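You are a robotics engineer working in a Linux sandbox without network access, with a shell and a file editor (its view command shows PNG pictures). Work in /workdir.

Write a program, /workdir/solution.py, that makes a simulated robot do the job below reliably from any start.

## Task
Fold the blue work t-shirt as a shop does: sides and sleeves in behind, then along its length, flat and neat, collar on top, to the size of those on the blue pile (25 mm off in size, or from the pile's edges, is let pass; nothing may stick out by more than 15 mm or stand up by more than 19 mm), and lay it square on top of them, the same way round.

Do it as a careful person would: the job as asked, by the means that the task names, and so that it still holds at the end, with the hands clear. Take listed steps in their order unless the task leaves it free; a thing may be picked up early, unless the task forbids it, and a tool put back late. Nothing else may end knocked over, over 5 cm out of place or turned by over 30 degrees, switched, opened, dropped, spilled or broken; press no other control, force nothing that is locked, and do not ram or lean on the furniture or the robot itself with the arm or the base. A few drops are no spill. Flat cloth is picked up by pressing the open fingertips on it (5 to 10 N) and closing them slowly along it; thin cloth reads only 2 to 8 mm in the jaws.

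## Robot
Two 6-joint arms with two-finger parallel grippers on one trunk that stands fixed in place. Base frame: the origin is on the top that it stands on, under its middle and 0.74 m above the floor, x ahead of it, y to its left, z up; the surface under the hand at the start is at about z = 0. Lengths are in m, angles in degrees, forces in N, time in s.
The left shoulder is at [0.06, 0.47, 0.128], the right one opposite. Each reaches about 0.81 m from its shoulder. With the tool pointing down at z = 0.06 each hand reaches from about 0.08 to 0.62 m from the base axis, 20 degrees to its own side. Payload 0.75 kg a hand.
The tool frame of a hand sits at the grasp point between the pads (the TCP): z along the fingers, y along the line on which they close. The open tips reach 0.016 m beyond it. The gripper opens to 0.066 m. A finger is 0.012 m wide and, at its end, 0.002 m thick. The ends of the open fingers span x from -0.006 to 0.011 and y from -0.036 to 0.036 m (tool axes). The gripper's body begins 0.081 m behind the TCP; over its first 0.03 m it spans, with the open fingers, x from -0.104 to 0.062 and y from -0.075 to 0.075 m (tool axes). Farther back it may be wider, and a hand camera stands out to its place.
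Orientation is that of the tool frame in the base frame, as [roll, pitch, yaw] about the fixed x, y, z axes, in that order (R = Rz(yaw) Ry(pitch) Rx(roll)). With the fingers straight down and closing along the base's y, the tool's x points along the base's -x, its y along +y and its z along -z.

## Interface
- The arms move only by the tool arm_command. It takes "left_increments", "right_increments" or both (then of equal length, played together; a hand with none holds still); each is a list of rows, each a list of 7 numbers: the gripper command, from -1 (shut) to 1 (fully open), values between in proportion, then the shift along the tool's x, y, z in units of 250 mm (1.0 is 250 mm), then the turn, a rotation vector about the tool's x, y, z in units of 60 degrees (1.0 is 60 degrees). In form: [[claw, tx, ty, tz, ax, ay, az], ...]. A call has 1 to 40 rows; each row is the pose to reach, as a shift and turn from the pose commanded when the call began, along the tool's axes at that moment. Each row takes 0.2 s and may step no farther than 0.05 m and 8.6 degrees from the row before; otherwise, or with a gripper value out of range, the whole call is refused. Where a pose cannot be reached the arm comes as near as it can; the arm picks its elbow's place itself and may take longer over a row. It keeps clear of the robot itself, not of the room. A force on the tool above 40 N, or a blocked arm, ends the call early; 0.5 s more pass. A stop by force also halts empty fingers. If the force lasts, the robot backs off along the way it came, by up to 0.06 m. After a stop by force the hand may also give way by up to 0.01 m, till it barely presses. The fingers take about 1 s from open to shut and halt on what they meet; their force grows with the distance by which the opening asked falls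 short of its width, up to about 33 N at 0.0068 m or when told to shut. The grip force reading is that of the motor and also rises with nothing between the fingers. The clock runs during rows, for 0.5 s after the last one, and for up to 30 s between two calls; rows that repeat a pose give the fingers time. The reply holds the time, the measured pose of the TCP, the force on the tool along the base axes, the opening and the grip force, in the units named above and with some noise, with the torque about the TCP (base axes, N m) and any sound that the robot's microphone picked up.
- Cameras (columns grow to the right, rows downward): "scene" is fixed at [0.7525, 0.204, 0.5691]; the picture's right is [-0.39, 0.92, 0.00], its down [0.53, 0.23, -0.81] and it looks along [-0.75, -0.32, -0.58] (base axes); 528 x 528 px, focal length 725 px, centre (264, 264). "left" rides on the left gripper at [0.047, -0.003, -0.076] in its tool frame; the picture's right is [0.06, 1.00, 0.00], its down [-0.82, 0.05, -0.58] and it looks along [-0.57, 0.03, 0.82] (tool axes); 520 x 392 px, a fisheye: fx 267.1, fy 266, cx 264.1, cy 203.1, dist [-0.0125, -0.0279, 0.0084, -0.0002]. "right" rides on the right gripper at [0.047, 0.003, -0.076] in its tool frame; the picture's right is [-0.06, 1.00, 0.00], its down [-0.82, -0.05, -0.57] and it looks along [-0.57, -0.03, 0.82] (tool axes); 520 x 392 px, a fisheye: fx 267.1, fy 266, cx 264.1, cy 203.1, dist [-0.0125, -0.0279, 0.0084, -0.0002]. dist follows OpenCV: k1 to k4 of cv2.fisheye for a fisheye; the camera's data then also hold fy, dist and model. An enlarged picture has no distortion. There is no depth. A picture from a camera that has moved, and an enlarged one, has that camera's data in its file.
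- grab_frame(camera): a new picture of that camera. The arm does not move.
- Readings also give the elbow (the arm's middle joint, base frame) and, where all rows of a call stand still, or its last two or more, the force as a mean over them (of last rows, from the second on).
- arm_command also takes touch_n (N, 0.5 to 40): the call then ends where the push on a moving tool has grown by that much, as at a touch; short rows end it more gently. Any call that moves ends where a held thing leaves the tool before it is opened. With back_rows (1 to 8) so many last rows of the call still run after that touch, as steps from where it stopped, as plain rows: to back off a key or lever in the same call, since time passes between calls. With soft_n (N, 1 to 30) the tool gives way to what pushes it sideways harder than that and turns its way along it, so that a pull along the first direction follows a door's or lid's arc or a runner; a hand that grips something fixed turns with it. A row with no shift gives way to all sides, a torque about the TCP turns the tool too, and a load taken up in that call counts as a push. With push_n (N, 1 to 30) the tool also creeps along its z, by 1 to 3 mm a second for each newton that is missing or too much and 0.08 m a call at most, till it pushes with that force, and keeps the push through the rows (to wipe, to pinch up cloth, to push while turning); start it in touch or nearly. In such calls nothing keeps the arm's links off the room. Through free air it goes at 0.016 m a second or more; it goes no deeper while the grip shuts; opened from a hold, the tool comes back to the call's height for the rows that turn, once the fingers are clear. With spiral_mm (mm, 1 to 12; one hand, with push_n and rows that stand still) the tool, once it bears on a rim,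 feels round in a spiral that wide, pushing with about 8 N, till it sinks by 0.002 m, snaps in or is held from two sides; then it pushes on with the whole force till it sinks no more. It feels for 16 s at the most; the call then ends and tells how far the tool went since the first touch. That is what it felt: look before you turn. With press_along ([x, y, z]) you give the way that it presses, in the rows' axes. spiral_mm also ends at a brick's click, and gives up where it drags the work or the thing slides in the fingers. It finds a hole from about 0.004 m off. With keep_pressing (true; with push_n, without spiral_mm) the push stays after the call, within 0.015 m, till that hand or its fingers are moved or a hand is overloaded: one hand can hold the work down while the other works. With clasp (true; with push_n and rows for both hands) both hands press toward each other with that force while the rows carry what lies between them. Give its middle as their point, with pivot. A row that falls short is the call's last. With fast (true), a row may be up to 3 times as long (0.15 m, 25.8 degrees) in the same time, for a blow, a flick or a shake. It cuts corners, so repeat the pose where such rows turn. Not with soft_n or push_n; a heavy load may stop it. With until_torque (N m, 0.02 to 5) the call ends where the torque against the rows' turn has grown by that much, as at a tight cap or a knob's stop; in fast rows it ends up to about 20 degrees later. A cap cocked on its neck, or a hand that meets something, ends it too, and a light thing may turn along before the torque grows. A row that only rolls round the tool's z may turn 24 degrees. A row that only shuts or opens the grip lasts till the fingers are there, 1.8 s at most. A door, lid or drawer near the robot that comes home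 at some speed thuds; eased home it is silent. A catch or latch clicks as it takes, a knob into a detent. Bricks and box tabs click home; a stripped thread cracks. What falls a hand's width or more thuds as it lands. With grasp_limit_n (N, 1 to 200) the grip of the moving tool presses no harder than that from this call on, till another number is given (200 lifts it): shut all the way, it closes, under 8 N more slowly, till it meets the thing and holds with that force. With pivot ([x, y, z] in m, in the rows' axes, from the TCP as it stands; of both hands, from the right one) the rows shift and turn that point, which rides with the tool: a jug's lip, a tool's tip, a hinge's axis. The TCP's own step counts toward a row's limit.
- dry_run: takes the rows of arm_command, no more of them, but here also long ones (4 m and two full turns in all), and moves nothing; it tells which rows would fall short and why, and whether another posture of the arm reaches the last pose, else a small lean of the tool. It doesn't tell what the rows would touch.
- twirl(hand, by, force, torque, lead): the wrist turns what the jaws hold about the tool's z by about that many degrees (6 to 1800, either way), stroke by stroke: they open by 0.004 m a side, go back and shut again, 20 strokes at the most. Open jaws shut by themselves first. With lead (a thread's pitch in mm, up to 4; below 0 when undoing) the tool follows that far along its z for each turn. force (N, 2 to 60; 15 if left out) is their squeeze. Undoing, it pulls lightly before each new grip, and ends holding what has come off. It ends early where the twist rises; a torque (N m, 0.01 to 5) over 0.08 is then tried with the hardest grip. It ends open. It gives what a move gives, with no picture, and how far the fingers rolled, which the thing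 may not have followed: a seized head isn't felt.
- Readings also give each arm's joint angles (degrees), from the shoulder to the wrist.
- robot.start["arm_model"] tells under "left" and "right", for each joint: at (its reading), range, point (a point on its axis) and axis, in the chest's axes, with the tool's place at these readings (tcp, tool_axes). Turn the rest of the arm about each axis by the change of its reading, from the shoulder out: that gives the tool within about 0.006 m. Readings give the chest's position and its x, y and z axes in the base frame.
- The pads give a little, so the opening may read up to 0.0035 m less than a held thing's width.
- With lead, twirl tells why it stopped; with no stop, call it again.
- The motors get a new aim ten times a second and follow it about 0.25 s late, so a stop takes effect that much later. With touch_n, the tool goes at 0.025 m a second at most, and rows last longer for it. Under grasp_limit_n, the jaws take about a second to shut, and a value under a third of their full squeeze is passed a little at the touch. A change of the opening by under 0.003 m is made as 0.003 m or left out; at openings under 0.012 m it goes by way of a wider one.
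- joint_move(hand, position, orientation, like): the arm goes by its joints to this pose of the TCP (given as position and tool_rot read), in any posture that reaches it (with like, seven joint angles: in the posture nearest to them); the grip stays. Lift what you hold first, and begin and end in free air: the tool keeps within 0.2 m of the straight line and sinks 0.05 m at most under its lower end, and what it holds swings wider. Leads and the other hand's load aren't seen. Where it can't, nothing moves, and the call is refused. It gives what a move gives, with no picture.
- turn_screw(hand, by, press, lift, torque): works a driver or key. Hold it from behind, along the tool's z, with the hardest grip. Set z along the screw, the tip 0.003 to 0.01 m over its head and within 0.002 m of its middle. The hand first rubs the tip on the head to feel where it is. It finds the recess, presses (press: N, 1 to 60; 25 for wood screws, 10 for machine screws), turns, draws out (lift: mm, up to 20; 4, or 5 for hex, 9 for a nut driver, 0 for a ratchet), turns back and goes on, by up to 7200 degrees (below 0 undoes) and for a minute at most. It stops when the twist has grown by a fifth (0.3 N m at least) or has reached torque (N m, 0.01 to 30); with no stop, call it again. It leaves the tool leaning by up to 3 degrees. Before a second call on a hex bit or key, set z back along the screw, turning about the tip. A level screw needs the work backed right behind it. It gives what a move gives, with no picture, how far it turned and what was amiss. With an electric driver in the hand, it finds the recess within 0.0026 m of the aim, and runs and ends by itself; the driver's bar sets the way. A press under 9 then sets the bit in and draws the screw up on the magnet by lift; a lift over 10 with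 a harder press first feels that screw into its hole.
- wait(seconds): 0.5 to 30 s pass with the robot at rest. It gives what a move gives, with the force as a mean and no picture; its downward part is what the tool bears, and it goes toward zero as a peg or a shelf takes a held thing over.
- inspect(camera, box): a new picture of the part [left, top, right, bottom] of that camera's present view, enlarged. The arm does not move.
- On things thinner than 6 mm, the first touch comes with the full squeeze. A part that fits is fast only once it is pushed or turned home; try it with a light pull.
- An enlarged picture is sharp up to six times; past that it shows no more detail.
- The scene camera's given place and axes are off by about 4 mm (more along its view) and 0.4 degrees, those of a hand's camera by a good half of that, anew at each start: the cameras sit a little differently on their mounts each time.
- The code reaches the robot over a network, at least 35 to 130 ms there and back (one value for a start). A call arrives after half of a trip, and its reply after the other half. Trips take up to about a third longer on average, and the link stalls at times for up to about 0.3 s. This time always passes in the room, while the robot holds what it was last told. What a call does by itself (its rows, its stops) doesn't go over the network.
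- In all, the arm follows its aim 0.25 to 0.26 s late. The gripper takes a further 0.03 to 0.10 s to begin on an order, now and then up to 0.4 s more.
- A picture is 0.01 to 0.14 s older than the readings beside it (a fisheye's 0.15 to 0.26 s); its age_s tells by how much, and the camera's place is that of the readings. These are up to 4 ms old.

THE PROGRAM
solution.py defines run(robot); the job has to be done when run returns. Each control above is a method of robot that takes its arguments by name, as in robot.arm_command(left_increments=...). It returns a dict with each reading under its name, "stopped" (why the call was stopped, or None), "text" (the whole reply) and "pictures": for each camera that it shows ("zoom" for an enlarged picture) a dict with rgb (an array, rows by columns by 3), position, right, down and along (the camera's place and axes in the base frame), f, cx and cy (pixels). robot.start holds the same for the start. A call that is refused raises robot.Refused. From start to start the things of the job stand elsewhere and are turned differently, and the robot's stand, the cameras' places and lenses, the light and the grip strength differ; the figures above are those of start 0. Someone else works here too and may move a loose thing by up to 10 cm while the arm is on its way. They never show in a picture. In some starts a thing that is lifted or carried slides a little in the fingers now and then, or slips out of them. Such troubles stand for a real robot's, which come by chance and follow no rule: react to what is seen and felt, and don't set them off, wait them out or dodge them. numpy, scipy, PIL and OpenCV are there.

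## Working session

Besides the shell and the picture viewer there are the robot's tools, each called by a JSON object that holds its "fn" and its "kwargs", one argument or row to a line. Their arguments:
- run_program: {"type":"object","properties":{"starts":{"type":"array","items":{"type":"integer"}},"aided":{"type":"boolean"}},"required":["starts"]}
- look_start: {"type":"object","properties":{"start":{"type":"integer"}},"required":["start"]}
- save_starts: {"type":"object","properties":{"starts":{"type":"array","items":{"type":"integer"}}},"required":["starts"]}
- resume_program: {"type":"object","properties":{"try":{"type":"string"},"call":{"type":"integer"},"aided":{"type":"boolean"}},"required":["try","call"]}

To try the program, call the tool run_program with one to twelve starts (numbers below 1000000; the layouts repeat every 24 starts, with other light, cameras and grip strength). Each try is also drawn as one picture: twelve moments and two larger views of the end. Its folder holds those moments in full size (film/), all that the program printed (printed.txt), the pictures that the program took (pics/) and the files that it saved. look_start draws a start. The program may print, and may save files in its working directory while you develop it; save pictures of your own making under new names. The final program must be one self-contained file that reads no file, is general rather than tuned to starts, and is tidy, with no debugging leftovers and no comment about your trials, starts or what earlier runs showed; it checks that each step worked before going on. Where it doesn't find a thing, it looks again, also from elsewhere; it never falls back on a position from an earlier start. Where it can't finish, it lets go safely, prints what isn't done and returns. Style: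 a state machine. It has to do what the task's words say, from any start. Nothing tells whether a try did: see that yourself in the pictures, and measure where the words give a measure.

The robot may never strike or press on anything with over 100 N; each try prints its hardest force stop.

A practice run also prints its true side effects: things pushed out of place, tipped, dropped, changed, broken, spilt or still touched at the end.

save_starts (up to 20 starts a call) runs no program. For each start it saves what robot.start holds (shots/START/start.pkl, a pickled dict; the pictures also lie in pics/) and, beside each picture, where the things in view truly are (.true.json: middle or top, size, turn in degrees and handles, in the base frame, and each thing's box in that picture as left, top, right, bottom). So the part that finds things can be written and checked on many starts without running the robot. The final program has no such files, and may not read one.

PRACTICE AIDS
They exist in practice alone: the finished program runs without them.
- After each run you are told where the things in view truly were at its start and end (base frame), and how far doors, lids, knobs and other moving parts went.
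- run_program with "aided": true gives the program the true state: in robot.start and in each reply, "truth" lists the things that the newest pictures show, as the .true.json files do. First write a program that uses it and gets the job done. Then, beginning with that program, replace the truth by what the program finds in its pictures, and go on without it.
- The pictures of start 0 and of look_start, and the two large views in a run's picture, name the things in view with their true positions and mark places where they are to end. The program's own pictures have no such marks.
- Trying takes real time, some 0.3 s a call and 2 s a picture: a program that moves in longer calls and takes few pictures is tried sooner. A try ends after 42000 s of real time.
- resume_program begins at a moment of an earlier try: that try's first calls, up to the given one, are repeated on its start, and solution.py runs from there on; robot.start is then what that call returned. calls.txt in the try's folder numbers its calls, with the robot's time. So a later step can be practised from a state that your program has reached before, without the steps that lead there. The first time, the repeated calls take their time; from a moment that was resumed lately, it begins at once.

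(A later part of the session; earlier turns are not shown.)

```bash
cd /workdir && cat dev/job.py
```

```text
from motion import *


# ----------------------------------------------------------------- looking

def area(x_range, y_range):
    return Grid(x_range, y_range, 0.025).xy.reshape(-1, 2)


def around(points, margin):
    return area(*zip(np.min(points, 0) - margin, np.max(points, 0) + margin))


class Scout:
    """Looks at parts of the table with the hand cameras."""

    SURVEY = ((0.27, 0.38, 0.33, 20, 0), (0.38, 0.22, 0.27, 75, 0), (0.24, 0.20, 0.32, -15, 0),
              (0.26, 0.22, 0.18, -50, 24), (0.42, 0.18, 0.20, -125, 0), (0.32, 0.23, 0.40, -100, 0),
              (0.44, 0.40, 0.26, -85, 0), (0.48, 0.40, 0.17, -150, 0), (0.32, 0.40, 0.40, -55, 0),
              (0.46, 0.40, 0.24, 100, 0))

    def __init__(self, hands):
        self.hands = hands
        self.y_range = -0.45, 0.45

    def survey(self, higher):
        """Views of the whole table from many postures of both arms."""
        views = []
        for x, y, z, yaw, lean in self.SURVEY:
            self.hands.move({hand: arm.reaching((x, -arm.sign * y, z + higher), -arm.sign * yaw, least=lean)
                             for hand, arm in self.hands.arm.items()}, rest=1, openings=dict.fromkeys(HANDS, OPEN))
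            views += [self.hands.look(hand) for hand in HANDS]
        return views

    def scan(self, points, height):
        """Views that show the points from nearly above, taken with the free hands side by side."""
        stands = [(hand, at(xy, height), yaw) for hand in self.hands.free() for arm in [self.hands.arm[hand]]
                  for xy in Grid((0.22, 0.53), (-0.6, 0.61), 0.06).xy.reshape(-1, 2) for yaw in (-90, -45, 0, 45, 90)
                  if self.y_range[0] < xy[1] < self.y_range[1] and xy[1] * arm.sign < 0.1 and arm.radius(xy) > 0.25
                  and arm.room(at(xy, height + 0.016), tool(yaw)) > 11]
        shown = np.array([self._shows(tip, yaw, points) for _, tip, yaw in stands])
        views, unseen = [], shown.any(0)
        while True:
            stop = {hand: (self.hands.tip(hand), None) for hand in HANDS if self.hands.holds(hand)}
            seconds = np.array([2 + max(norm(tip - self.hands.tip(hand)) / 0.24,
                                        abs(yaw - heading(-self.hands.pose(hand)[1][:, 0])) / 42)
                                for hand, tip, yaw in stands])
            looking = {}
            while len(stop) < len(HANDS):
                gain = (shown & unseen).sum(1) * [self._fits(hand, tip, stop) for hand, tip, _ in stands]
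                best = int((gain / seconds).argmax())
                if gain[best] <= 0.03 * len(points):
                    break
                hand, tip, yaw = stands[best]
                stop[hand] = looking[hand] = tip, tool(yaw)
                unseen &= ~shown[best]
            if not looking:
                return views
            aside = {hand: self.hands.parked(hand) for hand in HANDS
                     if hand not in stop and not self._fits(hand, self.hands.tip(hand), stop)}
            self.hands.move({**looking, **aside}, rest=1, openings=dict.fromkeys(looking, OPEN))
            views += [self.hands.look(hand) for hand in looking]

    def _fits(self, hand, tip, others):
        return hand not in others and all(self.hands.arm[hand].sign * (place[1] - tip[1]) > 0.29
                                          for place, _ in others.values())

    @staticmethod
    def _shows(tip, yaw, points):
        """The points that lie in the band beneath the camera or in the gap between the fingers."""
        ahead, aside = ((points - tip[:2] + 0.047 * direction(yaw)) @ rot_z(yaw)[:2, :2]).T / (tip[2] + 0.08)
        return (ahead > -0.07) & ((ahead < 0.42) & (np.abs(aside) < 0.85) | (ahead < 0.8) & (np.abs(aside) < 0.22))

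    def find(self, what, finder, points):
        """Runs a finder on views of the points; looks again from other heights and more widely."""
        for height, margin in ((0.29, 0), (0.33, 0.08), (0.22, 0.2)):
            found = finder(self.scan(around(points, margin) if margin else points, height))
            if found is not None:
                return found
        raise Failed(f"{what} was not found")


# --------------------------------------------------------------------- job

class Job:
    """The state machine. Each state does one step, checks it and returns the next state."""

    WORK_X, WORK_Y = (0.365, 0.385), -0.025
    FIRST, LIFT, SHIFT, INSET, ABOVE, DEEP = 0.05, 0.07, 0.0, 0.045, 0.004, 0.028
    TWIST, TAPER = 12, 0.015
    TAUT, BACK, LOW = 0.007, 0.41, 0.31

    def __init__(self, robot):
        self.hands = Hands(robot)
        self.arm = self.hands.arm
        self.scout = Scout(self.hands)
        self.pile = self.home = None
        self.shoulder = self.corner = self.heap = self.flat = self.strip = None

    def run(self):
        state, visits = self.survey, {}
        try:
            while state is not None:
                visits[state] = visits.get(state, 0) + 1
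                if visits[state] > 4:
                    raise Failed(f"the step '{state.__name__}' did not work")
                note(self, state.__name__)
                state = state()
        except Failed as failure:
            print("Not done:", failure)
            self.hands.let_go()
        self.hands.park(*HANDS)
        self.hands.move({LEFT: self.arm[LEFT].reaching((0.25, -0.02, 0.4))})

    # States

    def survey(self):
        views = []
        for higher in (0.0, 0.03):
            views += self.scout.survey(higher)
            if Calibration(list(self.arm.values()), views).solve() >= 80:
                break
        self.home = self.pile = discover_pile(Chart(views, ON_PILE))
        if self.pile is None:
            return self.survey
        chart = Chart(views, ON_TABLE)
        table_end = right_end_of_table(chart)
        self.scout.y_range = table_end + 0.12, max(self.pile.centre[1] + 0.05, 0.45)
        if not self.read_heap(chart):
            self.scout.find("the shirt", lambda views: self.read_heap(Chart(views, ON_TABLE)),
                            area((0.15, 0.62), (table_end, self.pile.centre[1])))
        note(self, "pile", vars(self.pile), table_end)
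        return self.slide_heap if self.arm[LEFT].radius(self.corner) > 0.73 else self.pick_up

    def slide_heap(self):
        """The right hand slides the heap's broad end to where the left one can reach its corner."""
        way = unit(self.arm[LEFT].shoulder[:2] - self.corner)
        shift = way * (self.arm[LEFT].radius(self.corner) - 0.68)
        start = self.corner + 0.05 * unit(way + self.heap.inward(self.corner))
        self.hands.make_way(RIGHT, [start, start + shift])
        self.hands.slide(RIGHT, start, start + shift)
        self.find_ends(self.shoulder + shift / 4, self.corner + shift)
        return self.slide_heap if self.arm[LEFT].radius(self.corner) > 0.74 else self.pick_up

    def pick_up(self):
        """Takes the shirt by a shoulder and the hem corner below it, and rests that corner on the pile."""
        inward = self.heap.inward(self.shoulder)
        shoulder = self.shoulder + 0.012 * inward
        corner = self.corner + 0.019 * self.heap.inward(self.corner)
        if not self.hands.pinch({LEFT: (corner, self.arm[LEFT].reaching(at(corner, 0), spare=26)[1]),
                                 RIGHT: (shoulder, self.arm[RIGHT].reaching(at(shoulder, 0), heading(-inward))[1])},
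                                opening=0.05):
            self.find_ends(self.shoulder, self.corner)
            return self.pick_up
        rest = self.resting_place(self.pile)
        self.hands.carry(self.both(at(corner - [0.03, 0], 0.15), at(shoulder - [0.03, 0], 0.15)),
                         {LEFT: self.arm[LEFT].reaching(at(rest - [0, 0.14], 0.27)), **self.escort(self.pile)},
                         {LEFT: self.arm[LEFT].reaching(at(rest - [0, 0.06], PILE_HEIGHT + 0.06))},
                         {LEFT: self.arm[LEFT].reaching(at(rest, PILE_HEIGHT + 0.012))})
        self.hands.grip({LEFT: 0.04})
        self.hands.move({LEFT: self.arm[LEFT].reaching(at(rest + [0, 0.03], 0.14))})
        note(self, "rested")
        return self.fetch_pile

    def fetch_pile(self):
        """Pushes the pile, with the hem corner on it, to where both hands can reach over it."""
        for _ in range(6):
            self.find_pile()
            ahead = self.pile.centre[1] - self.WORK_Y
            if ahead < 0.022 and abs(self.pile.heading) < 6 or ahead < -0.01:
                return self.spread
            goal = np.clip(self.pile.centre[0], *self.WORK_X), min(self.WORK_Y, self.pile.centre[1] - 0.025)
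            self.push_pile(self.pile.moved(goal, 0), 0.022, self.escort)
            if not self.hands.holds(RIGHT):
                raise Failed("the shoulder was lost from the hand")
        raise Failed("the pile could not be pushed within reach")

    def spread(self):
        """Hangs the shirt from the shoulder and the hem corner, and lays it face up across the pile."""
        for inside in (0.012, 0.035, 0.06):
            corner = self.resting_place(self.pile) - [0, inside]
            if self.hands.pinch({LEFT: (corner, self.arm[LEFT].reaching(at(corner, PILE_HEIGHT), spare=26)[1])},
                                floor=PILE_HEIGHT, opening=0.05):
                break
        else:
            raise Failed("the hem corner could not be taken again")
        hem_y = self.pile.centre[1] + 0.28
        top_y = hem_y - SHOULDER_TO_CORNER + inside - 0.012
        self.hands.carry(self.both((0.36, corner[1] + 0.05, 0.25), (0.4, top_y - 0.03, 0.45)),
                         self.both((0.45, hem_y, 0.57), (0.47, top_y, 0.55)),
                         self.both((0.55, hem_y, 0.56), (0.56, top_y, 0.52)), rest=2)
        note(self, "up")
        self.hands.carry(self.both((0.55, hem_y - 0.005, 0.52), (0.55, top_y, 0.44)),
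                         self.both((0.21, hem_y - 0.007, 0.21), (0.25, top_y, 0.13)),
                         self.both((0.19, hem_y - 0.007, 0.1), (0.23, top_y, 0.07)), step=0.04)
        self.hands.grip(dict.fromkeys(HANDS, 0.046))
        self.hands.move(self.both((0.21, hem_y + 0.02, 0.19), (0.25, top_y - 0.02, 0.18)))
        self.find_flat(area((0.28, 0.62), (top_y - 0.13, hem_y + 0.07)))
        return self.fold_sides

    def fold_sides(self):
        """Hangs the shirt along the far side's fold, then lays it back and forth so the near side goes under."""
        width = self.pile.width + 0.006
        shoulder, hem = self.flat.fold_line(width)
        down = unit(hem - shoulder)
        shoulder, hem, yaw = shoulder + 0.015 * down, hem - 0.015 * down, heading(down)
        note(self, "side", shoulder, hem)
        if not self.hands.pinch({LEFT: (hem, self.arm[LEFT].reaching(at(hem, 0), yaw - 180, yaw - 180, spare=26)[1]),
                                 RIGHT: (shoulder, tool(yaw))}, opening=0.045):
            self.find_flat(around([shoulder, hem], 0.14))
            return self.fold_sides
        span = SHOULDER_TO_HEM - 0.03
        hem_y, near, taper = 0.225, 0.175, self.TAPER

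        def stop(x, z, slack=0.0, skew=(0.0, 0.0)):
            return {LEFT: self.arm[LEFT].reaching((x, hem_y - slack / 2, z), -90),
                    RIGHT: self.arm[RIGHT].reaching((x + skew[0], hem_y - span + slack / 2, z + skew[1]), 90)}

        self.hands.carry(stop(0.44, 0.13, 0.03), stop(0.38, 0.35, 0.01), stop(0.37, 0.53), rest=2)
        note(self, "hang2")
        self.hands.carry(stop(0.37, 0.49), stop(near, width + 0.027, 0, (taper / 2, -taper)), step=0.03, rest=2)
        note(self, "turn")
        short = -taper / 2, 0
        self.hands.carry(stop(near + 0.155, 0.178, 0, short[::-1]), stop(near + 0.286, 0.045, 0, short),
                         stop(near + 0.296, 0.015, 0.025, short), step=0.03)
        self.hands.grip(dict.fromkeys(HANDS, 0.03))
        self.hands.move(stop(near + 0.31, 0.14, 0.01, short))
        self.find_strip(area((0.15, 0.57), (hem_y - span - 0.08, hem_y + 0.04)))
        return self.fold_and_lay

    def fold_and_lay(self):
        """Hangs the strip along the fold across it, and lays it on the pile from the collar on."""
        across = self.strip.heading + 90
        middle = self.strip.point(self.pile.length / 2 + 0.018, 0)
        note(self, "strip", vars(self.strip), vars(self.pile), middle)

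        def grips(inset):
            pair = self.pair(middle, self.strip.width / 2 - inset, across, PILE_HEIGHT)
            return {hand: (tip[:2], axes) for hand, (tip, axes) in pair.items()}

        self.hands.move(self.pair(middle, self.strip.width / 2, across, 0.18))
        if not self.hands.pinch(grips(self.FIRST), floor=PILE_HEIGHT + 0.004, opening=OPEN, force=13):
            self.hands.park(*HANDS)
            self.find_strip(around(np.r_[self.strip.corners(), self.pile.corners()], 0.06))
            return self.fold_and_lay
        self.hands.take_ridge(grips(self.FIRST), grips(self.INSET), self.LIFT, self.SHIFT, self.ABOVE)
        if min(self.hands.opening(hand) for hand in HANDS) < 0.0058:
            self.hands.take_ridge(grips(self.INSET), grips(self.INSET), 0.05, 0, 0.0)
        deep = self.DEEP
        half = norm((self.hands.tip(LEFT) - self.hands.tip(RIGHT))[:2]) / 2 + self.TAUT

        def over_pile(before_fold, z, turn=0):
            return self.pair(self.pile.point(self.pile.length / 2 - before_fold, -0.006), half,
                             self.pile.heading + 90 + turn, PILE_HEIGHT + z, self.TWIST)

        self.hands.carry(self.pair(middle, half - self.TAUT / 2, across, 0.15),
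                         self.pair(middle + [-0.015, 0], half, across - 5, 0.27, self.TWIST / 2),
                         over_pile(0.235, 0.32, 72), over_pile(0.26, 0.37, 58), over_pile(0.29, 0.38, 40),
                         over_pile(0.33, 0.38, 20), over_pile(self.BACK - 0.04, 0.38), over_pile(self.BACK, 0.35),
                         step=0.035, rest=2)
        note(self, "hang3")
        self.hands.carry(over_pile(self.BACK, self.LOW - deep), over_pile(self.BACK - 0.03, self.LOW - 0.03 - deep),
                         over_pile(0.2 + deep / 2, 0.145 - deep / 2), over_pile(0.035 + deep, 0.025),
                         over_pile(0.017 + deep, 0.012), step=0.03, rest=1)
        note(self, "down")
        self.hands.grip(dict.fromkeys(HANDS, 0.024))
        self.hands.move(over_pile(-0.012, 0.03), over_pile(-0.02, 0.05), over_pile(0.0, 0.1), step=0.03)
        note(self, "laid")
        return self.pat_down

    def pat_down(self):
        """Presses the fold and the side edges flat."""
        end, side = self.pile.length / 2 - 0.018, self.pile.width / 2 - 0.022
        spots = [(end, side, -side / 3), (end, side / 3, -side)]
        spots += [(end - back, side, -side) for back in (0.08, 0.17, 0.26)]
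        self.hands.pat([{hand: (tip[:2], axes) for hand, (tip, axes) in self.pair(
            self.pile.point(along, (left + right) / 2), (left - right) / 2, self.pile.heading + 90, 0.1).items()}
            for along, left, right in spots], PILE_HEIGHT + 0.014)
        self.hands.move(self.pair(self.pile.centre, 0.18, 90, 0.25))
        note(self, "patted")
        self.scout.scan(around(self.pile.corners(), 0.04), 0.29)
        return self.return_pile

    def return_pile(self):
        """Pushes the pile back to where it was."""
        steer = np.clip(heading(self.home.centre - self.pile.centre) - 88, -4, min(8, self.home.heading + 16))
        goal = self.clear_of_foot(self.home.moved(self.home.centre, steer))
        for _ in range(7):
            self.push_pile(goal, 0.04)
            self.find_pile(ON_SHIRT)
            if norm(self.pile.centre - self.home.centre) < 0.033 and abs(self.pile.heading - self.home.heading) < 22:
                note(self, "end")
                return None
        raise Failed("the pile could not be pushed back to its place")

    # Poses of the hands

    def both(self, left, right):
        return {LEFT: self.arm[LEFT].reaching(left), RIGHT: self.arm[RIGHT].reaching(right)}

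    def pair(self, middle, half, line, z, twist=0.0):
        """Both hands on a fold, leaning away from each other; for reach they roll about the fold and no other way."""
        rolls = [Rotation.from_rotvec(at(direction(line), 0) * roll, degrees=True).as_matrix()
                 for roll in sorted(range(-60, 61, 2), key=abs)]
        return {hand: self.arm[hand].first_in_reach(at(middle - half * direction(inward), z),
                                                    [roll @ tool(inward, tilt + twist, inward) for roll in rolls],
                                                    8 if z < 0.2 else 14)
                for hand, inward, tilt in ((LEFT, line - 180, 26), (RIGHT, line, 12))}

    @staticmethod
    def resting_place(pile):
        return pile.point(-0.04, 0.01)

    def escort(self, pile):
        """Where the right hand holds the shoulder, with some slack, while the hem corner rests on the pile."""
        corner = self.resting_place(pile)
        y = np.clip(corner[1] - 0.48, -0.4, 0.09)
        rise = np.sqrt(max((SHOULDER_TO_CORNER - 0.07) ** 2 - (corner[1] - y) ** 2, 0.01))
        return {RIGHT: self.arm[RIGHT].reaching((0.35, y, PILE_HEIGHT + min(rise, 0.36)))}

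    def clear_of_foot(self, box):
        """The box, moved ahead as far as it takes to stay off the left arm's foot."""
        def room(box):
            whole = box.length / 2 + 0.03, box.width / 2 + 0.01
            return norm(np.maximum(np.abs(box.own(self.arm[LEFT].shoulder[:2])) - whole, 0))

        while room(box) < min(room(self.home) + 0.01, 0.11):
            box = box.moved(box.centre + [0.002, 0], box.heading)
        return box

    def push_pile(self, goal, *how):
        """One push toward a goal, on a way that keeps clear of the left arm's foot."""
        way = goal.centre - self.pile.centre
        way *= min(1, Push.LONGEST / norm(way))
        for part in (0.4, 0.6, 0.8, 1.0):
            passing = goal.moved(self.pile.centre + way * part, self.pile.heading * (1 - part) + goal.heading * part)
            way[0] += (self.clear_of_foot(passing).centre[0] - passing.centre[0]) / part
        note(self, "push", self.pile.centre, self.pile.heading, self.pile.centre + way, goal.heading)
        self.pile = self.hands.push(self.pile, goal.moved(self.pile.centre + way, goal.heading), *how)
        note(self, "plan", self.pile.centre, self.pile.heading)

    # Finding things again

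    def read_heap(self, chart):
        self.heap = largest_cloth(chart, self.pile)
        ends = self.heap and ends_of_heap(self.heap)
        if ends:
            self.shoulder, self.corner = ends
        return ends

    def find_ends(self, shoulder, corner):
        def finder(views):
            heap = largest_cloth(Chart(views, ON_TABLE), self.pile)
            ends = heap and [nearest_corner(heap, point, 0.06) for point in (shoulder, corner)]
            return (heap, *ends) if ends and all(end is not None for end in ends) else None

        points = around([shoulder, corner], 0.1)
        self.heap, self.shoulder, self.corner = self.scout.find("the shirt's shoulder or corner", finder, points)

    def find_flat(self, points):
        def finder(views):
            outline = largest_cloth(Chart(views, ON_TABLE))
            flat = outline and FlatShirt(outline)
            return flat if flat and flat.is_spread() else None

        self.flat = self.scout.find("a spread shirt", finder, points)

    def find_strip(self, points):
        def finder(views):
            strip = find_strip(Chart(views, ON_TABLE), self.pile)
            if strip is not None:
                whole = Box(strip.centre, strip.heading, 2 * NECK_TO_CORNER, strip.width)
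                self.pile = track_box(Chart(views, ON_PILE), self.pile, whole) or self.pile
            return strip

        self.strip = self.scout.find("the shirt with its sides folded in", finder, points)

    def find_pile(self, height=ON_PILE):
        ends = [self.pile.point(along, left) for along in np.linspace(0.4, 1.15, 5) * self.pile.length / 2
                for left in np.linspace(-1.15, 1.15, 7) * self.pile.width / 2]
        self.pile = self.scout.find("the pile", lambda views: track_box(Chart(views, height), self.pile),
                                    np.array(ends))


def run(robot):
    Job(robot).run()
```

```bash
cd /workdir && cat dev/motion.py
```

```text
from find import *


# ------------------------------------------------------------------ motion

def claw_for(opening):
    return float(np.clip(opening / 0.033 - 1, -1, 1))


class Push:
    """One push on a long side that takes a flat box toward a goal: the place on it and where the box ends."""

    GYRATION, BALANCE, LONGEST = 0.03, -0.011, 0.3

    def __init__(self, box, goal, keep_from, share):
        self.box = box
        error = box.own(goal.centre)
        self.inward = inward = np.array([0.0, 1.0 if error[1] > 0 else -1.0])
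        tangent = np.array([-inward[1], 0.0])
        slant = np.clip(wrap(heading(error) - heading(inward)), -25, 25)
        way = direction(heading(inward) + slant)
        length = np.clip(error @ way, 0.025, self.LONGEST * share)
        depth, room = box.width / 2, (box.length / 2 - 0.055) * min(1, 2 * share)
        offsets = np.linspace(-room, room, 41)
        contacts = offsets[:, None] * tangent - (depth + 0.008) * inward + [self.BALANCE, 0]
        arms = -(offsets + depth * np.tan(np.radians(slant))) * np.cos(np.radians(slant))
        turns = np.degrees(arms * length / self.GYRATION)
        cramped = np.linalg.norm(box.centre + contacts @ box.axes().T - keep_from, axis=1) < 0.23
        best = (np.abs(turns - wrap(goal.heading - box.heading)) + 100 * cramped).argmin()
        self.slip = np.array([length * np.clip(0.5 * way[0] - 0.06, -0.14, 0.1), 0])
        self.contact = contacts[best] - self.slip / 2
        self.end = box.moved(box.point(*(way * length)), box.heading + turns[best])

    def path(self, clear=0.0, sag=0.0):
        """Places and headings of the finger tips from just outside the box on; they slip along it as they go."""
        return [(at(box.point(*(self.contact + beside)), z), box.heading + heading(self.inward))
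                for box, beside, z in ((self.box, -clear * self.inward, 0.011), (self.box, 0, 0.012),
                                       (self.end, self.slip + 0.01 * self.inward, 0.012 + sag))]


class Hands:
    """Moves the hands through true poses, and takes their pictures."""

    STEP, TURN = 0.048, 8.4
    PARKED = np.array([0.32, 0.42, 0.3])

    def __init__(self, robot):
        self.robot, self.reading = robot, robot.start
        self.arm = {hand: Arm(hand, robot.start) for hand in HANDS}
        self.aim = {hand: self._read(hand) for hand in HANDS}
        for hand, (place, axes) in self.aim.items():
            if np.abs(axes - tool(0)).max() < 0.025:  # a hand that is told to point down sags a little
                self.aim[hand] = place, tool(0)
        self.claw = {hand: claw_for(self.opening(hand)) for hand in HANDS}

    def _read(self, hand):
        turn = Rotation.from_euler("xyz", self.reading[hand + "_tool_rot"], degrees=True)
        return np.array(self.reading[hand + "_position"]), turn.as_matrix()

    def pose(self, hand):
        arm = self.arm[hand]
        return arm.corrected(arm.joints(self.reading), *self._read(hand))

    def tip(self, hand):
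        place, axes = self.pose(hand)
        return place + tip_offset(axes)

    def yaw(self, hand):
        return heading(self.pose(hand)[1][:, 1]) - 90

    def lag(self, hand):
        """How far the tool rests from its command."""
        return self._read(hand)[0] - self.aim[hand][0]

    def opening(self, hand):
        return self.reading[hand + "_gripper_width"]

    def look(self, hand):
        reply = self.robot.grab_frame(camera=hand)
        return View(self.arm[hand], reply["pictures"][hand], self.reading)

    def move(self, *stops, step=STEP, rest=0, openings=None):
        """Each stop maps hands to (place of the tips, axes). Returns why it ended early, or None."""
        for hand, opening in (openings or {}).items():
            self.claw[hand] = claw_for(opening)
        hands = [hand for hand in HANDS if any(hand in stop for stop in stops)]
        here, rows = {hand: self.aim[hand] for hand in hands}, []
        for stop in stops:
            there = dict(here)
            for hand, (tip, axes) in stop.items():
                there[hand] = self.arm[hand].motor_pose(tip - tip_offset(axes), axes)
            for row in self._between(here, there, step):
                row = {hand: self.arm[hand].within_reach(*row[hand]) for hand in hands}
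                rows += self._straight(here, row, step)
                here = row
        return self._play(rows + [here] * rest)

    def grip(self, openings):
        for hand, opening in openings.items():
            self.claw[hand] = claw_for(opening)
        return self._play([{hand: self.aim[hand] for hand in openings}])

    def holds(self, hand):
        return self.claw[hand] < -0.95 and self.opening(hand) > 0.0012

    def free(self):
        return [hand for hand in HANDS if not self.holds(hand)]

    def parked(self, hand):
        return self.PARKED * [1, -self.arm[hand].sign, 1], tool(0)

    def park(self, *hands):
        self.move({hand: self.parked(hand) for hand in hands})

    def make_way(self, hand, places):
        """Parks the other hand if it is free and near any of the places."""
        other = LEFT if hand == RIGHT else RIGHT
        apart = min(self.arm[hand].sign * (self.tip(other)[1] - place[1]) for place in places)
        if apart < 0.3 and not self.holds(other):
            self.park(other)

    def rise(self, *hands, by=0.12):
        self.move({hand: self.arm[hand].reaching(self.tip(hand) + [0, 0, by], self.yaw(hand)) for hand in hands})

    def let_go(self):
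        """Lowers what the hands hold, opens them and lifts them clear."""
        holding = [hand for hand in HANDS if self.holds(hand)]
        if holding:
            self.move({hand: self.arm[hand].reaching(np.minimum(self.tip(hand), [0.45, 1, 0.11]), self.yaw(hand))
                       for hand in holding}, step=0.03)
            self.grip(dict.fromkeys(holding, OPEN))
        self.rise(*HANDS)

    def hover(self, spots, floor, opening, come_in=0.11):
        """Brings the tips over their spots, each (xy, axes); returns how far they rest from there."""
        self.move(*({hand: self.arm[hand].leaning_out(at(xy, floor + height), axes)
                     for hand, (xy, axes) in spots.items()} for height in (come_in, 0.07)),
                  {hand: (at(xy, floor + 0.025), axes) for hand, (xy, axes) in spots.items()},
                  openings=dict.fromkeys(spots, opening))
        return {hand: self.tip(hand) - at(xy, floor + 0.025) for hand, (xy, _) in spots.items()}

    def give(self, hand, xy, force):
        """How far below a surface the tips must be sent to press on it with a force."""
        return force * max(self.arm[hand].radius(xy) ** 2 / 350, 0.0003) - 0.002

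    def pinch(self, grips, floor=0.0, opening=0.045, force=8):
        """Presses the open tips on the cloth and shuts them. Lets go again unless all hands hold some."""
        off = self.hover(grips, floor, opening)
        note(self, "hover")
        self.move({hand: (at(xy, floor - self.give(hand, xy, force)) - off[hand], axes)
                   for hand, (xy, axes) in grips.items()}, step=0.02)
        self.grip(dict.fromkeys(grips, 0))
        self.off, self.pressed = off, {hand: self.tip(hand)[2] for hand in grips}
        if all(self.holds(hand) for hand in grips):
            return True
        self.grip(dict.fromkeys(grips, opening))
        self.rise(*grips, by=0.2)
        return False

    def take_ridge(self, pinched, grips, lift, shift, above):
        """Lifts pinched cloth till the layers beneath rise into its ridge, lets that stand and takes all of it."""
        def over(spots, height, along=0.0):
            return {hand: self.arm[hand].leaning_out(
                at(xy + along * way, self.pressed[hand] + height) - self.off[hand], axes)
                for hand, (xy, axes) in spots.items()}

        way = unit(pinched[LEFT][1][:2, 1])
        sways = [over(pinched, lift, shift), over(pinched, lift, -shift), over(pinched, lift)] if shift else []
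        self.move(over(pinched, lift + 0.015), *sways, over(pinched, 0.028), step=0.015)
        self.grip(dict.fromkeys(grips, 0.06))
        note(self, "ridge")
        self.move(over(grips, 0.028), over(grips, above), step=0.012)
        self.grip(dict.fromkeys(grips, 0))
        note(self, "regrip")

    def carry(self, *stops, **how):
        stopped = self.move(*stops, **how)
        if stopped:
            raise Failed(f"a hand did not get where it was sent ({stopped})")
        if not all(self.holds(hand) for hand in stops[0]):
            raise Failed("the shirt slipped from a hand")

    def slide(self, hand, start, end):
        """Presses on cloth and slides it over the table."""
        axes = self.arm[hand].reaching(at(max(start, end, key=self.arm[hand].radius), 0), spare=26)[1]
        off = self.hover({hand: (start, axes)}, 0.006, 0.04)[hand]
        self.move(*({hand: (at(xy, 0.006 - self.give(hand, xy, 5)) - off, axes)} for xy in (start, end)), step=0.02)
        self.move({hand: (at(end, 0.07), axes)})
        self.rise(hand, by=0.18)

    def push(self, box, goal, clear, escort=lambda box: {}):
        """Pushes a box low on its side with open finger tips; `escort` moves the other hand along with it."""
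        for share in (1.0, 0.8, 0.6, 0.4, 0.25):
            push = Push(box, goal, self.arm[LEFT].shoulder[:2], share)
            near_wall = push.inward[1] < 0 and push.path(clear)[0][0][1] > self.arm[LEFT].shoulder[1] - 0.05
            sag = 0.007 if push.inward[1] > 0 else np.interp(push.end.centre[1], (0.0, 0.15), (-0.002, 0.003))
            ways = {hand: [self.arm[hand].reaching(tip, yaw, yaw, 0 if near_wall else 22)
                           for tip, yaw in push.path(clear, sag)] for hand in self.free()}
            room = {hand: min(self.arm[hand].room(tip + [0, 0, up] - tip_offset(axes), axes)
                              for tip, axes in way for up in (0, 0.04)) for hand, way in ways.items()}
            hand = max(room, key=room.get)
            if room[hand] > 12 and (share < 0.5 or abs(push.end.heading - goal.heading) < 4):
                break
        way = ways[hand]
        self.make_way(hand, [tip for tip, _ in way])
        off = self.hover({hand: (way[0][0][:2], way[0][1])}, way[0][0][2], OPEN, 0.14)[hand]
        note(self, "hover")
        stopped = self.move(*({hand: (tip - off, axes), **escort(where)}
                              for (tip, axes), where in zip(way, (box, box, push.end))), step=0.018, rest=1)
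        tip, axes = self.tip(hand), self.pose(hand)[1]
        back = tip[:2] - clear * direction(push.path()[-1][1])
        self.move(*({hand: self.arm[hand].leaning_out(at(back, z), axes)} for z in (0.02, 0.09, 0.16)))
        return box.moved(box.centre + (tip - way[1][0])[:2], box.heading) if stopped else push.end

    def pat(self, stops, floor, force=9):
        """Presses the tips down at one set of spots, each (xy, axes), after another."""
        off = self.hover(stops[0], floor + 0.02, 0.024)
        self.move(*({hand: (at(xy, floor + (0.04 if lifted else -self.give(hand, xy, force))) - off[hand], axes)
                     for hand, (xy, axes) in spots.items()} for spots in stops for lifted in (1, 0, 0, 1)))

    def _between(self, here, there, step):
        """Rows along straight lines; a wide swing of a joint goes by way of its middle."""
        joints = {hand: (self.arm[hand].inverse(*here[hand]), self.arm[hand].inverse(*there[hand])) for hand in here}
        if any(np.abs(a - b).max() > 130 or np.trace(here[hand][1].T @ there[hand][1]) < -0.3
               for hand, (a, b) in joints.items()):
            half = {hand: ((here[hand][0] + there[hand][0]) / 2, self.arm[hand].forward((a + b) / 2)[1])
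                    for hand, (a, b) in joints.items()}
            return self._straight(here, half, step) + self._straight(half, there, step)
        return self._straight(here, there, step)

    def _straight(self, here, there, step):
        shift = {hand: there[hand][0] - here[hand][0] for hand in here}
        turn = {hand: Rotation.from_matrix(here[hand][1].T @ there[hand][1]).as_rotvec() for hand in here}
        count = int(max(max(norm(shift[hand]) / step, np.degrees(norm(turn[hand])) / self.TURN) for hand in here)) + 1
        return [{hand: (here[hand][0] + shift[hand] * part,
                        here[hand][1] @ Rotation.from_rotvec(turn[hand] * part).as_matrix()) for hand in here}
                for part in np.arange(1, count + 1) / count]

    def _play(self, rows):
        """Sends rows; after one that falls short it goes on from where the hands are."""
        detours = 0
        while rows:
            self._send(rows[:40])
            hands = list(rows[0])
            short = "out of reach" in self.reading["text"] and any(norm(self.lag(hand)) > 0.025 for hand in hands)
            if not short and not self.reading["stopped"]:
                rows = rows[40:]
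                continue
            here = {hand: self._read(hand) for hand in hands}
            self.aim.update(here)
            done = np.argmin([sum(norm(row[hand][0] - here[hand][0]) for hand in hands) for row in rows])
            rows, detours = rows[done + 2:], detours + 1
            if self.reading["stopped"] or not rows or detours > 4:
                return self.reading["stopped"] or "out of reach"
            rows = self._straight(here, rows[0], self.STEP) + rows[1:]
        return None

    def _send(self, rows):
        increments = {}
        for hand in rows[0]:
            place, axes = self.aim[hand]
            increments[hand + "_increments"] = [
                [self.claw[hand], *(axes.T @ (row[hand][0] - place) / 0.25).tolist(),
                 *(Rotation.from_matrix(axes.T @ row[hand][1]).as_rotvec(degrees=True) / 60).tolist()]
                for row in rows]
        self.reading = self.robot.arm_command(**increments)
        self.aim.update(rows[-1])
```

```bash
cd /workdir && cat dev/core.py
```

```text
import cv2
import numpy as np
from scipy.ndimage import gaussian_filter1d, maximum_filter1d
from scipy.optimize import least_squares
from scipy.spatial.transform import Rotation

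LEFT, RIGHT = "left", "right"
HANDS = (LEFT, RIGHT)
BLUE = 0.14
OPEN = 0.066

# The work t-shirt, lying flat.
NECK_WIDTH, HEM_WIDTH = 0.158, 0.455
NECK_TO_CORNER, SHOULDER_TO_CORNER, SHOULDER_TO_HEM = 0.69, 0.605, 0.66
PILE_HEIGHT = 0.039
ON_TABLE, ON_PILE, ON_SHIRT = 0.004, 0.028, 0.052


# ---------------------------------------------------------------- geometry

def rot_y(degrees):
    c, s = np.cos(np.radians(degrees)), np.sin(np.radians(degrees))
    return np.array([[c, 0, s], [0, 1, 0], [-s, 0, c]])


def rot_z(degrees):
    c, s = np.cos(np.radians(degrees)), np.sin(np.radians(degrees))
    return np.array([[c, -s, 0], [s, c, 0], [0, 0, 1]])


def heading(vector):
    return np.degrees(np.arctan2(vector[1], vector[0]))


def direction(degrees):
    return np.array([np.cos(np.radians(degrees)), np.sin(np.radians(degrees))])


def wrap(degrees):
    return (degrees + 180) % 360 - 180


def norm(vector):
    return float(np.linalg.norm(vector))


def unit(vector):
    return np.asarray(vector, float) / norm(vector)


def at(xy, z):
    return np.array([xy[0], xy[1], z], float)


def lean(tilt, toward):
    """The turn that makes downward fingers point a little toward a heading."""
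    return rot_z(toward) @ rot_y(-tilt) @ rot_z(-toward)


def tool(yaw, tilt=0.0, toward=0.0):
    """Fingers down, camera facing `yaw`, then leaned."""
    return lean(tilt, toward) @ rot_z(yaw) @ np.diag([-1.0, 1.0, -1.0])


def tip_offset(axes):
    """From the TCP to the point between the finger tips that touches a level surface first."""
    corners = np.array([[-0.005, 0, 0.016], [0.006, 0, 0.016]]) @ axes.T
    weights = np.exp(-(corners[:, 2] - corners[:, 2].min()) / 0.001)
    return weights @ corners / weights.sum()


class Arm:
    """Kinematics of one arm, with the errors of its joint readings and camera mount."""

    UPPER, FORE, HAND, SAG = np.hypot(0.3, 0.06), 0.3, 0.2, 0.012
    CRANK = np.degrees(np.arctan2(0.06, 0.3))
    LOWEST = np.array([-175, -60, CRANK + 10, -175, 12, -175])
    HIGHEST = np.array([175, 70, 178, 175, 126, 175])

    def __init__(self, name, start):
        self.name = name
        self.sign = 1 if name == RIGHT else -1
        self.shoulder = np.add(start["chest position"], start["arm_model"][name]["point"][1])
        self.offsets = np.zeros(6)
        self.mount = np.zeros(6)

    def joints(self, reading):
        return np.array(reading[self.name + "_joint angles"])[[0, 1, 3, 4, 5, 6]]

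    def forward(self, q):
        base = rot_z(self.sign * q[0])
        fore = base @ rot_y(q[1] + q[2])
        axes = fore @ rot_z(self.sign * q[3]) @ rot_y(q[4]) @ rot_z(self.sign * q[5])
        elbow = self.shoulder + (base @ rot_y(q[1] + self.CRANK))[:, 2] * self.UPPER
        return elbow + fore[:, 2] * self.FORE + axes[:, 2] * self.HAND, axes

    def inverse(self, place, axes):
        """Joint angles for a pose; the arm is stretched toward one that is out of reach."""
        wrist = place - axes[:, 2] * self.HAND - self.shoulder
        cosine = (wrist @ wrist - self.UPPER ** 2 - self.FORE ** 2) / (2 * self.UPPER * self.FORE)
        bend = np.arccos(np.clip(cosine, -1, 1))
        pitch = np.degrees(np.arctan2(norm(wrist[:2]), wrist[2])
                           - np.arctan2(self.FORE * np.sin(bend), self.UPPER + self.FORE * np.cos(bend)))
        rest = (rot_z(heading(wrist)) @ rot_y(pitch + np.degrees(bend))).T @ axes
        return np.array([self.sign * heading(wrist), pitch - self.CRANK, np.degrees(bend) + self.CRANK,
                         self.sign * heading(rest[:, 2]), np.degrees(np.arccos(np.clip(rest[2, 2], -1, 1))),
                         self.sign * heading([-rest[2, 0], rest[2, 1]])])

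    def overreach(self, place, axes):
        """How far the wrist, which is aimed high to make up for its sag, lies beyond the arm's length."""
        return norm(place - axes[:, 2] * self.HAND + [0, 0, self.SAG] - self.shoulder) - self.UPPER - self.FORE

    def room(self, place, axes):
        """Degrees left to the nearest joint limit; below zero the pose is out of reach."""
        q = self.inverse(place, axes) - self.offsets
        return min((q - self.LOWEST).min(), (self.HIGHEST - q).min()) - 1000 * max(self.overreach(place, axes), 0)

    def motor_pose(self, place, axes):
        """The pose that the motors read when the tool truly has the given one."""
        return self.forward(self.inverse(place, axes) - self.offsets)

    def within_reach(self, place, axes):
        """The pose, leaned away from the shoulder where the arm is too short for it."""
        for _ in range(40):
            if self.overreach(place, axes) < -0.002:
                break
            axes = Rotation.from_rotvec(0.02 * np.cross(axes[:, 2], unit(place - self.shoulder))).as_matrix() @ axes
        return place, axes

    def corrected(self, q, place, axes):
        """The true pose of something that rides on the tool and is read at the given pose."""
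        read_place, read_axes = self.forward(q)
        true_place, true_axes = self.forward(q + self.offsets)
        turn = true_axes @ read_axes.T
        return true_place + turn @ (place - read_place), turn @ axes

    def radius(self, xy):
        return norm(np.asarray(xy)[:2] - self.shoulder[:2])

    def azimuth(self, xy):
        return heading(np.asarray(xy)[:2] - self.shoulder[:2])

    def first_in_reach(self, tip, options, spare):
        """The tips' place and the first of the tool's axes that get there with room to spare in the joints."""
        tip = np.array(tip, float)
        return tip, max(options, key=lambda axes: min(self.room(tip - tip_offset(axes), axes), spare))

    def leaning_out(self, tip, axes):
        """The tips' place and the given tool, leaned outward as far as it takes to get there."""
        return self.first_in_reach(tip, [lean(tilt, self.azimuth(tip)) @ axes for tilt in range(0, 61, 2)], 6)

    def reaching(self, tip, yaw=None, toward=None, least=0, spare=20):
        """The tips' place and the most upright tool that gets there."""
        outward = self.azimuth(tip)
        most = int(np.interp(tip[2], (0.0, 0.15), (48, 90)))
        return self.first_in_reach(tip, [
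            tool(outward if yaw is None else yaw, tilt, outward if toward is None else toward)
            for tilt in range(least, most + 1, 2)], spare)


# ------------------------------------------------------------------ vision

class Grid:
    """A raster over the table: rows run along x, columns along y."""

    def __init__(self, x_range, y_range, cell):
        self.origin, self.cell = np.array([x_range[0], y_range[0]]), cell
        self.xy = np.stack(np.meshgrid(np.arange(*x_range, cell), np.arange(*y_range, cell), indexing="ij"), -1)

    def to_world(self, pixels):
        return self.origin + np.asarray(pixels, float)[..., ::-1] * self.cell

    def sample(self, image, xy):
        index = np.rint((np.asarray(xy) - self.origin) / self.cell).astype(int)
        index = np.clip(index, 0, np.array(image.shape[:2]) - 1)
        return image[index[..., 0], index[..., 1]]


def disc(radius):
    return cv2.getStructuringElement(cv2.MORPH_ELLIPSE, (2 * radius + 1, 2 * radius + 1))


def grow(mask, radius):
    return cv2.dilate(mask.astype(np.uint8), disc(radius)) > 0


def shrink(mask, radius):
    return cv2.erode(mask.astype(np.uint8), disc(radius)) > 0


class View:
    """A picture of a hand camera, placed by the calibrated arm."""

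    FIELD = 262

    def __init__(self, arm, picture, reading):
        self.arm, self.q = arm, arm.joints(reading)
        self.rgb = np.asarray(picture["rgb"])
        self.read_place = np.array(picture["position"], float)
        self.read_axes = np.array([picture["right"], picture["down"], picture["along"]], float).T
        self.focal = np.array([picture["f"], picture["fy"]])
        self.centre = np.array([picture["cx"], picture["cy"]]) - 0.5
        self.dist = np.array(picture["dist"])
        self.clear = self._clear_of_fingers(reading[arm.name + "_gripper_width"])

    def _clear_of_fingers(self, opening):
        rows, columns = np.mgrid[:self.rgb.shape[0], :self.rgb.shape[1]]
        u, v = columns - self.centre[0], rows - self.centre[1]
        side = np.abs(u - (0.06 * v + 2) * self.arm.sign * 0.5)
        tip = 1250 * opening
        fingers = (side > tip - 16 + 0.15 * (v + 55)) & (v > -66 + 0.3 * np.clip(side - tip, 0, 130))
        return (np.hypot(u, v) < self.FIELD) & ~fingers

    def pose(self):
        mount = self.arm.mount
        return self.arm.corrected(self.q, self.read_place + self.read_axes @ mount[3:],
                                  self.read_axes @ Rotation.from_rotvec(mount[:3]).as_matrix())

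    def _spread(self, angle):
        return np.polyval(np.r_[self.dist[::-1], 1], angle ** 2)

    def project(self, xy, z):
        place, axes = self.pose()
        seen = (xy - place[:2]) @ axes[:2] + (z - place[2]) * axes[2]
        across = np.hypot(seen[..., 0], seen[..., 1]) + 1e-9
        angle = np.minimum(np.arctan2(across, seen[..., 2]), 1.3)
        return self.centre + self.focal * seen[..., :2] * (angle * self._spread(angle) / across)[..., None]

    def rays(self, pixels):
        """Unit rays in the camera's own axes."""
        flat = (pixels - self.centre) / self.focal
        radius = angle = np.linalg.norm(flat, axis=-1) + 1e-9
        for _ in range(8):
            angle = radius / self._spread(angle)
        return np.column_stack([flat * (np.sin(angle) / radius)[:, None], np.cos(angle)])

    def from_above(self, grid, z):
        """The picture laid onto the plane at height z, and where it is valid."""
        pixels = self.project(grid.xy, z).astype(np.float32)
        valid = cv2.remap(self.clear.astype(np.uint8), pixels, None, cv2.INTER_NEAREST) > 0
        return cv2.remap(self.rgb, pixels, None, cv2.INTER_LINEAR), valid


def blueness(rgb):
    rgb = rgb.astype(np.float32)
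    return (rgb[..., 2] - rgb[..., 0]) / (rgb[..., 2] + rgb[..., 0] + 20)


class Chart:
    """What several views show on the plane at height z, each weighted by its sharpness there."""

    GRID = Grid((0.04, 0.68), (-0.88, 0.88), 0.002)

    def __init__(self, views, z, grid=GRID):
        self.grid = grid
        cloth, bare, dark = (np.zeros(grid.xy.shape[:2]) for _ in range(3))
        for view in views:
            rgb, valid = view.from_above(grid, z)
            place = view.pose()[0]
            height = place[2] - z
            weight = valid * height / (((grid.xy - place[:2]) ** 2).sum(-1) + height ** 2) ** 1.5
            blue = blueness(rgb) > BLUE
            lit = rgb.max(-1) > 0.4 * np.percentile(view.rgb.max(-1)[view.clear], 85)
            cloth += weight * blue
            bare += weight * (lit & ~blue)
            dark += weight * ~(lit | blue)
        self.share = cloth / (cloth + bare + 1e-9)
        self.seen = cloth + bare > 0.5
        self.dark = dark > cloth + bare

    def cloth(self, agreement=0.7):
        return grow(shrink(shrink(grow(self.seen & (self.share > agreement), 3), 3), 2), 2)


class Calibration:
    """Finds the arms' joint errors from features that several views of the table share."""

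    GRID = Grid((-0.08, 0.64), (-0.8, 0.8), 0.0015)
    PLANE = 0.015
    SPREAD = np.tile(np.r_[1.5, 0.5, 0.5, 3, 3, 3, [0.004] * 3, [0.002] * 3], 2)

    def __init__(self, arms, views):
        self.arms, self.views = arms, views

    def solve(self):
        """Sets the errors in the arms; returns the fewest good matches that an arm has."""
        errors = np.concatenate([np.r_[arm.offsets, arm.mount] for arm in self.arms]) / self.SPREAD
        for gate, scales in ((0.12, (0.02, 0.005, 0.002)), (0.02, (0.002, 0.001))):
            self._match(gate)
            if len(self.bare) < 20:
                return 0
            for scale in scales:
                errors = least_squares(self._residuals, errors, args=(scale,), max_nfev=12).x
            self._apply(errors)
        good = np.abs(self._misses()[0]) < 0.002
        owner = np.array([view.arm.name for view in self.views])[self.pairs]
        return min(int((good & (owner == arm.name).any(1)).sum()) for arm in self.arms)

    def _apply(self, errors):
        for arm, own in zip(self.arms, (errors * self.SPREAD).reshape(2, 12)):
            arm.offsets, arm.mount = own[:6], own[6:]

    def _features(self, view):
        rgb, valid = view.from_above(self.GRID, self.PLANE)
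        grey = np.log(cv2.cvtColor(rgb, cv2.COLOR_RGB2GRAY).astype(np.float32) + 12) * valid
        mean = cv2.blur(grey, (61, 61)) / (cv2.blur(valid.astype(np.float32), (61, 61)) + 1e-3)
        image = (128 + 127 * np.tanh(3 * (grey - mean) * valid)).astype(np.uint8)
        sift = cv2.SIFT_create(2500, contrastThreshold=0.006)
        found = {point.pt: point for point in sift.detect(image, shrink(valid, 6).astype(np.uint8))
                 if point.size > 3}
        for point in found.values():
            point.angle = 0
        points, descriptors = sift.compute(image, list(found.values()))
        if not points:
            return None
        xy = self.GRID.to_world([point.pt for point in points])
        bare = self.GRID.sample(~grow(valid & (blueness(rgb) > 0.15), 16), xy)
        return xy, view.rays(view.project(xy, self.PLANE)), descriptors, bare

    def _match(self, gate):
        features = [self._features(view) for view in self.views]
        usable = [i for i, found in enumerate(features) if found is not None]
        pairs, rays, bare = [], [], []
        for i, j in ((i, j) for i in usable for j in usable if j < i):
            (xy_a, rays_a, text_a, bare_a), (xy_b, rays_b, text_b, bare_b) = features[i], features[j]
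            cost = (text_a ** 2).sum(1)[:, None] + (text_b ** 2).sum(1) - 2 * text_a @ text_b.T
            cost[np.hypot(xy_a[:, :1] - xy_b[:, 0], xy_a[:, 1:] - xy_b[:, 1]) > gate] = 1e6
            a, b = np.arange(len(cost)), cost.argmin(1)
            best, mutual = cost[a, b], cost.argmin(0)[b] == a
            cost[a, b] = 1e6
            keep = mutual & (best < 0.64 * cost.min(1)) & (best < 230 ** 2)
            a, b = a[keep], b[keep]
            if gate > 0.05 and len(a) >= 10:
                keep = cv2.estimateAffine2D(xy_a[a] * 1000, xy_b[b] * 1000, ransacReprojThreshold=10)[1]
                a, b = a[keep.ravel() > 0], b[keep.ravel() > 0]
            if len(a) >= 10:
                pairs += [(i, j)] * len(a)
                rays += zip(rays_a[a], rays_b[b])
                bare += list(bare_a[a] & bare_b[b])
        self.pairs, self.rays, self.bare = np.array(pairs), np.array(rays), np.array(bare)

    def _misses(self):
        """By what angle each pair of rays misses, and how far off the table's plane they meet."""
        places, axes = (np.array(part)[self.pairs] for part in zip(*(view.pose() for view in self.views)))
        rays = np.einsum("nkij,nkj->nki", axes, self.rays)
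        lengths = -places[..., 2] / rays[..., 2]
        base = places[:, 1] - places[:, 0]
        normal = np.cross(base, rays[:, 0] + rays[:, 1])
        normal /= np.linalg.norm(normal, axis=1, keepdims=True) + 1e-9
        apart = (places + rays * lengths[..., None])[..., :2]
        along = np.cross(normal, [0, 0, 1])[:, :2]
        return (((rays[:, 0] - rays[:, 1]) * normal).sum(1),
                ((apart[:, 0] - apart[:, 1]) * along).sum(1) * (-rays[..., 2] / lengths).min(1) * self.bare)

    def _residuals(self, errors, scale):
        self._apply(errors)
        misses = np.concatenate(self._misses()) / scale
        return np.r_[0.4 * np.sign(misses) * np.sqrt(np.log1p(misses ** 2)), errors]
```

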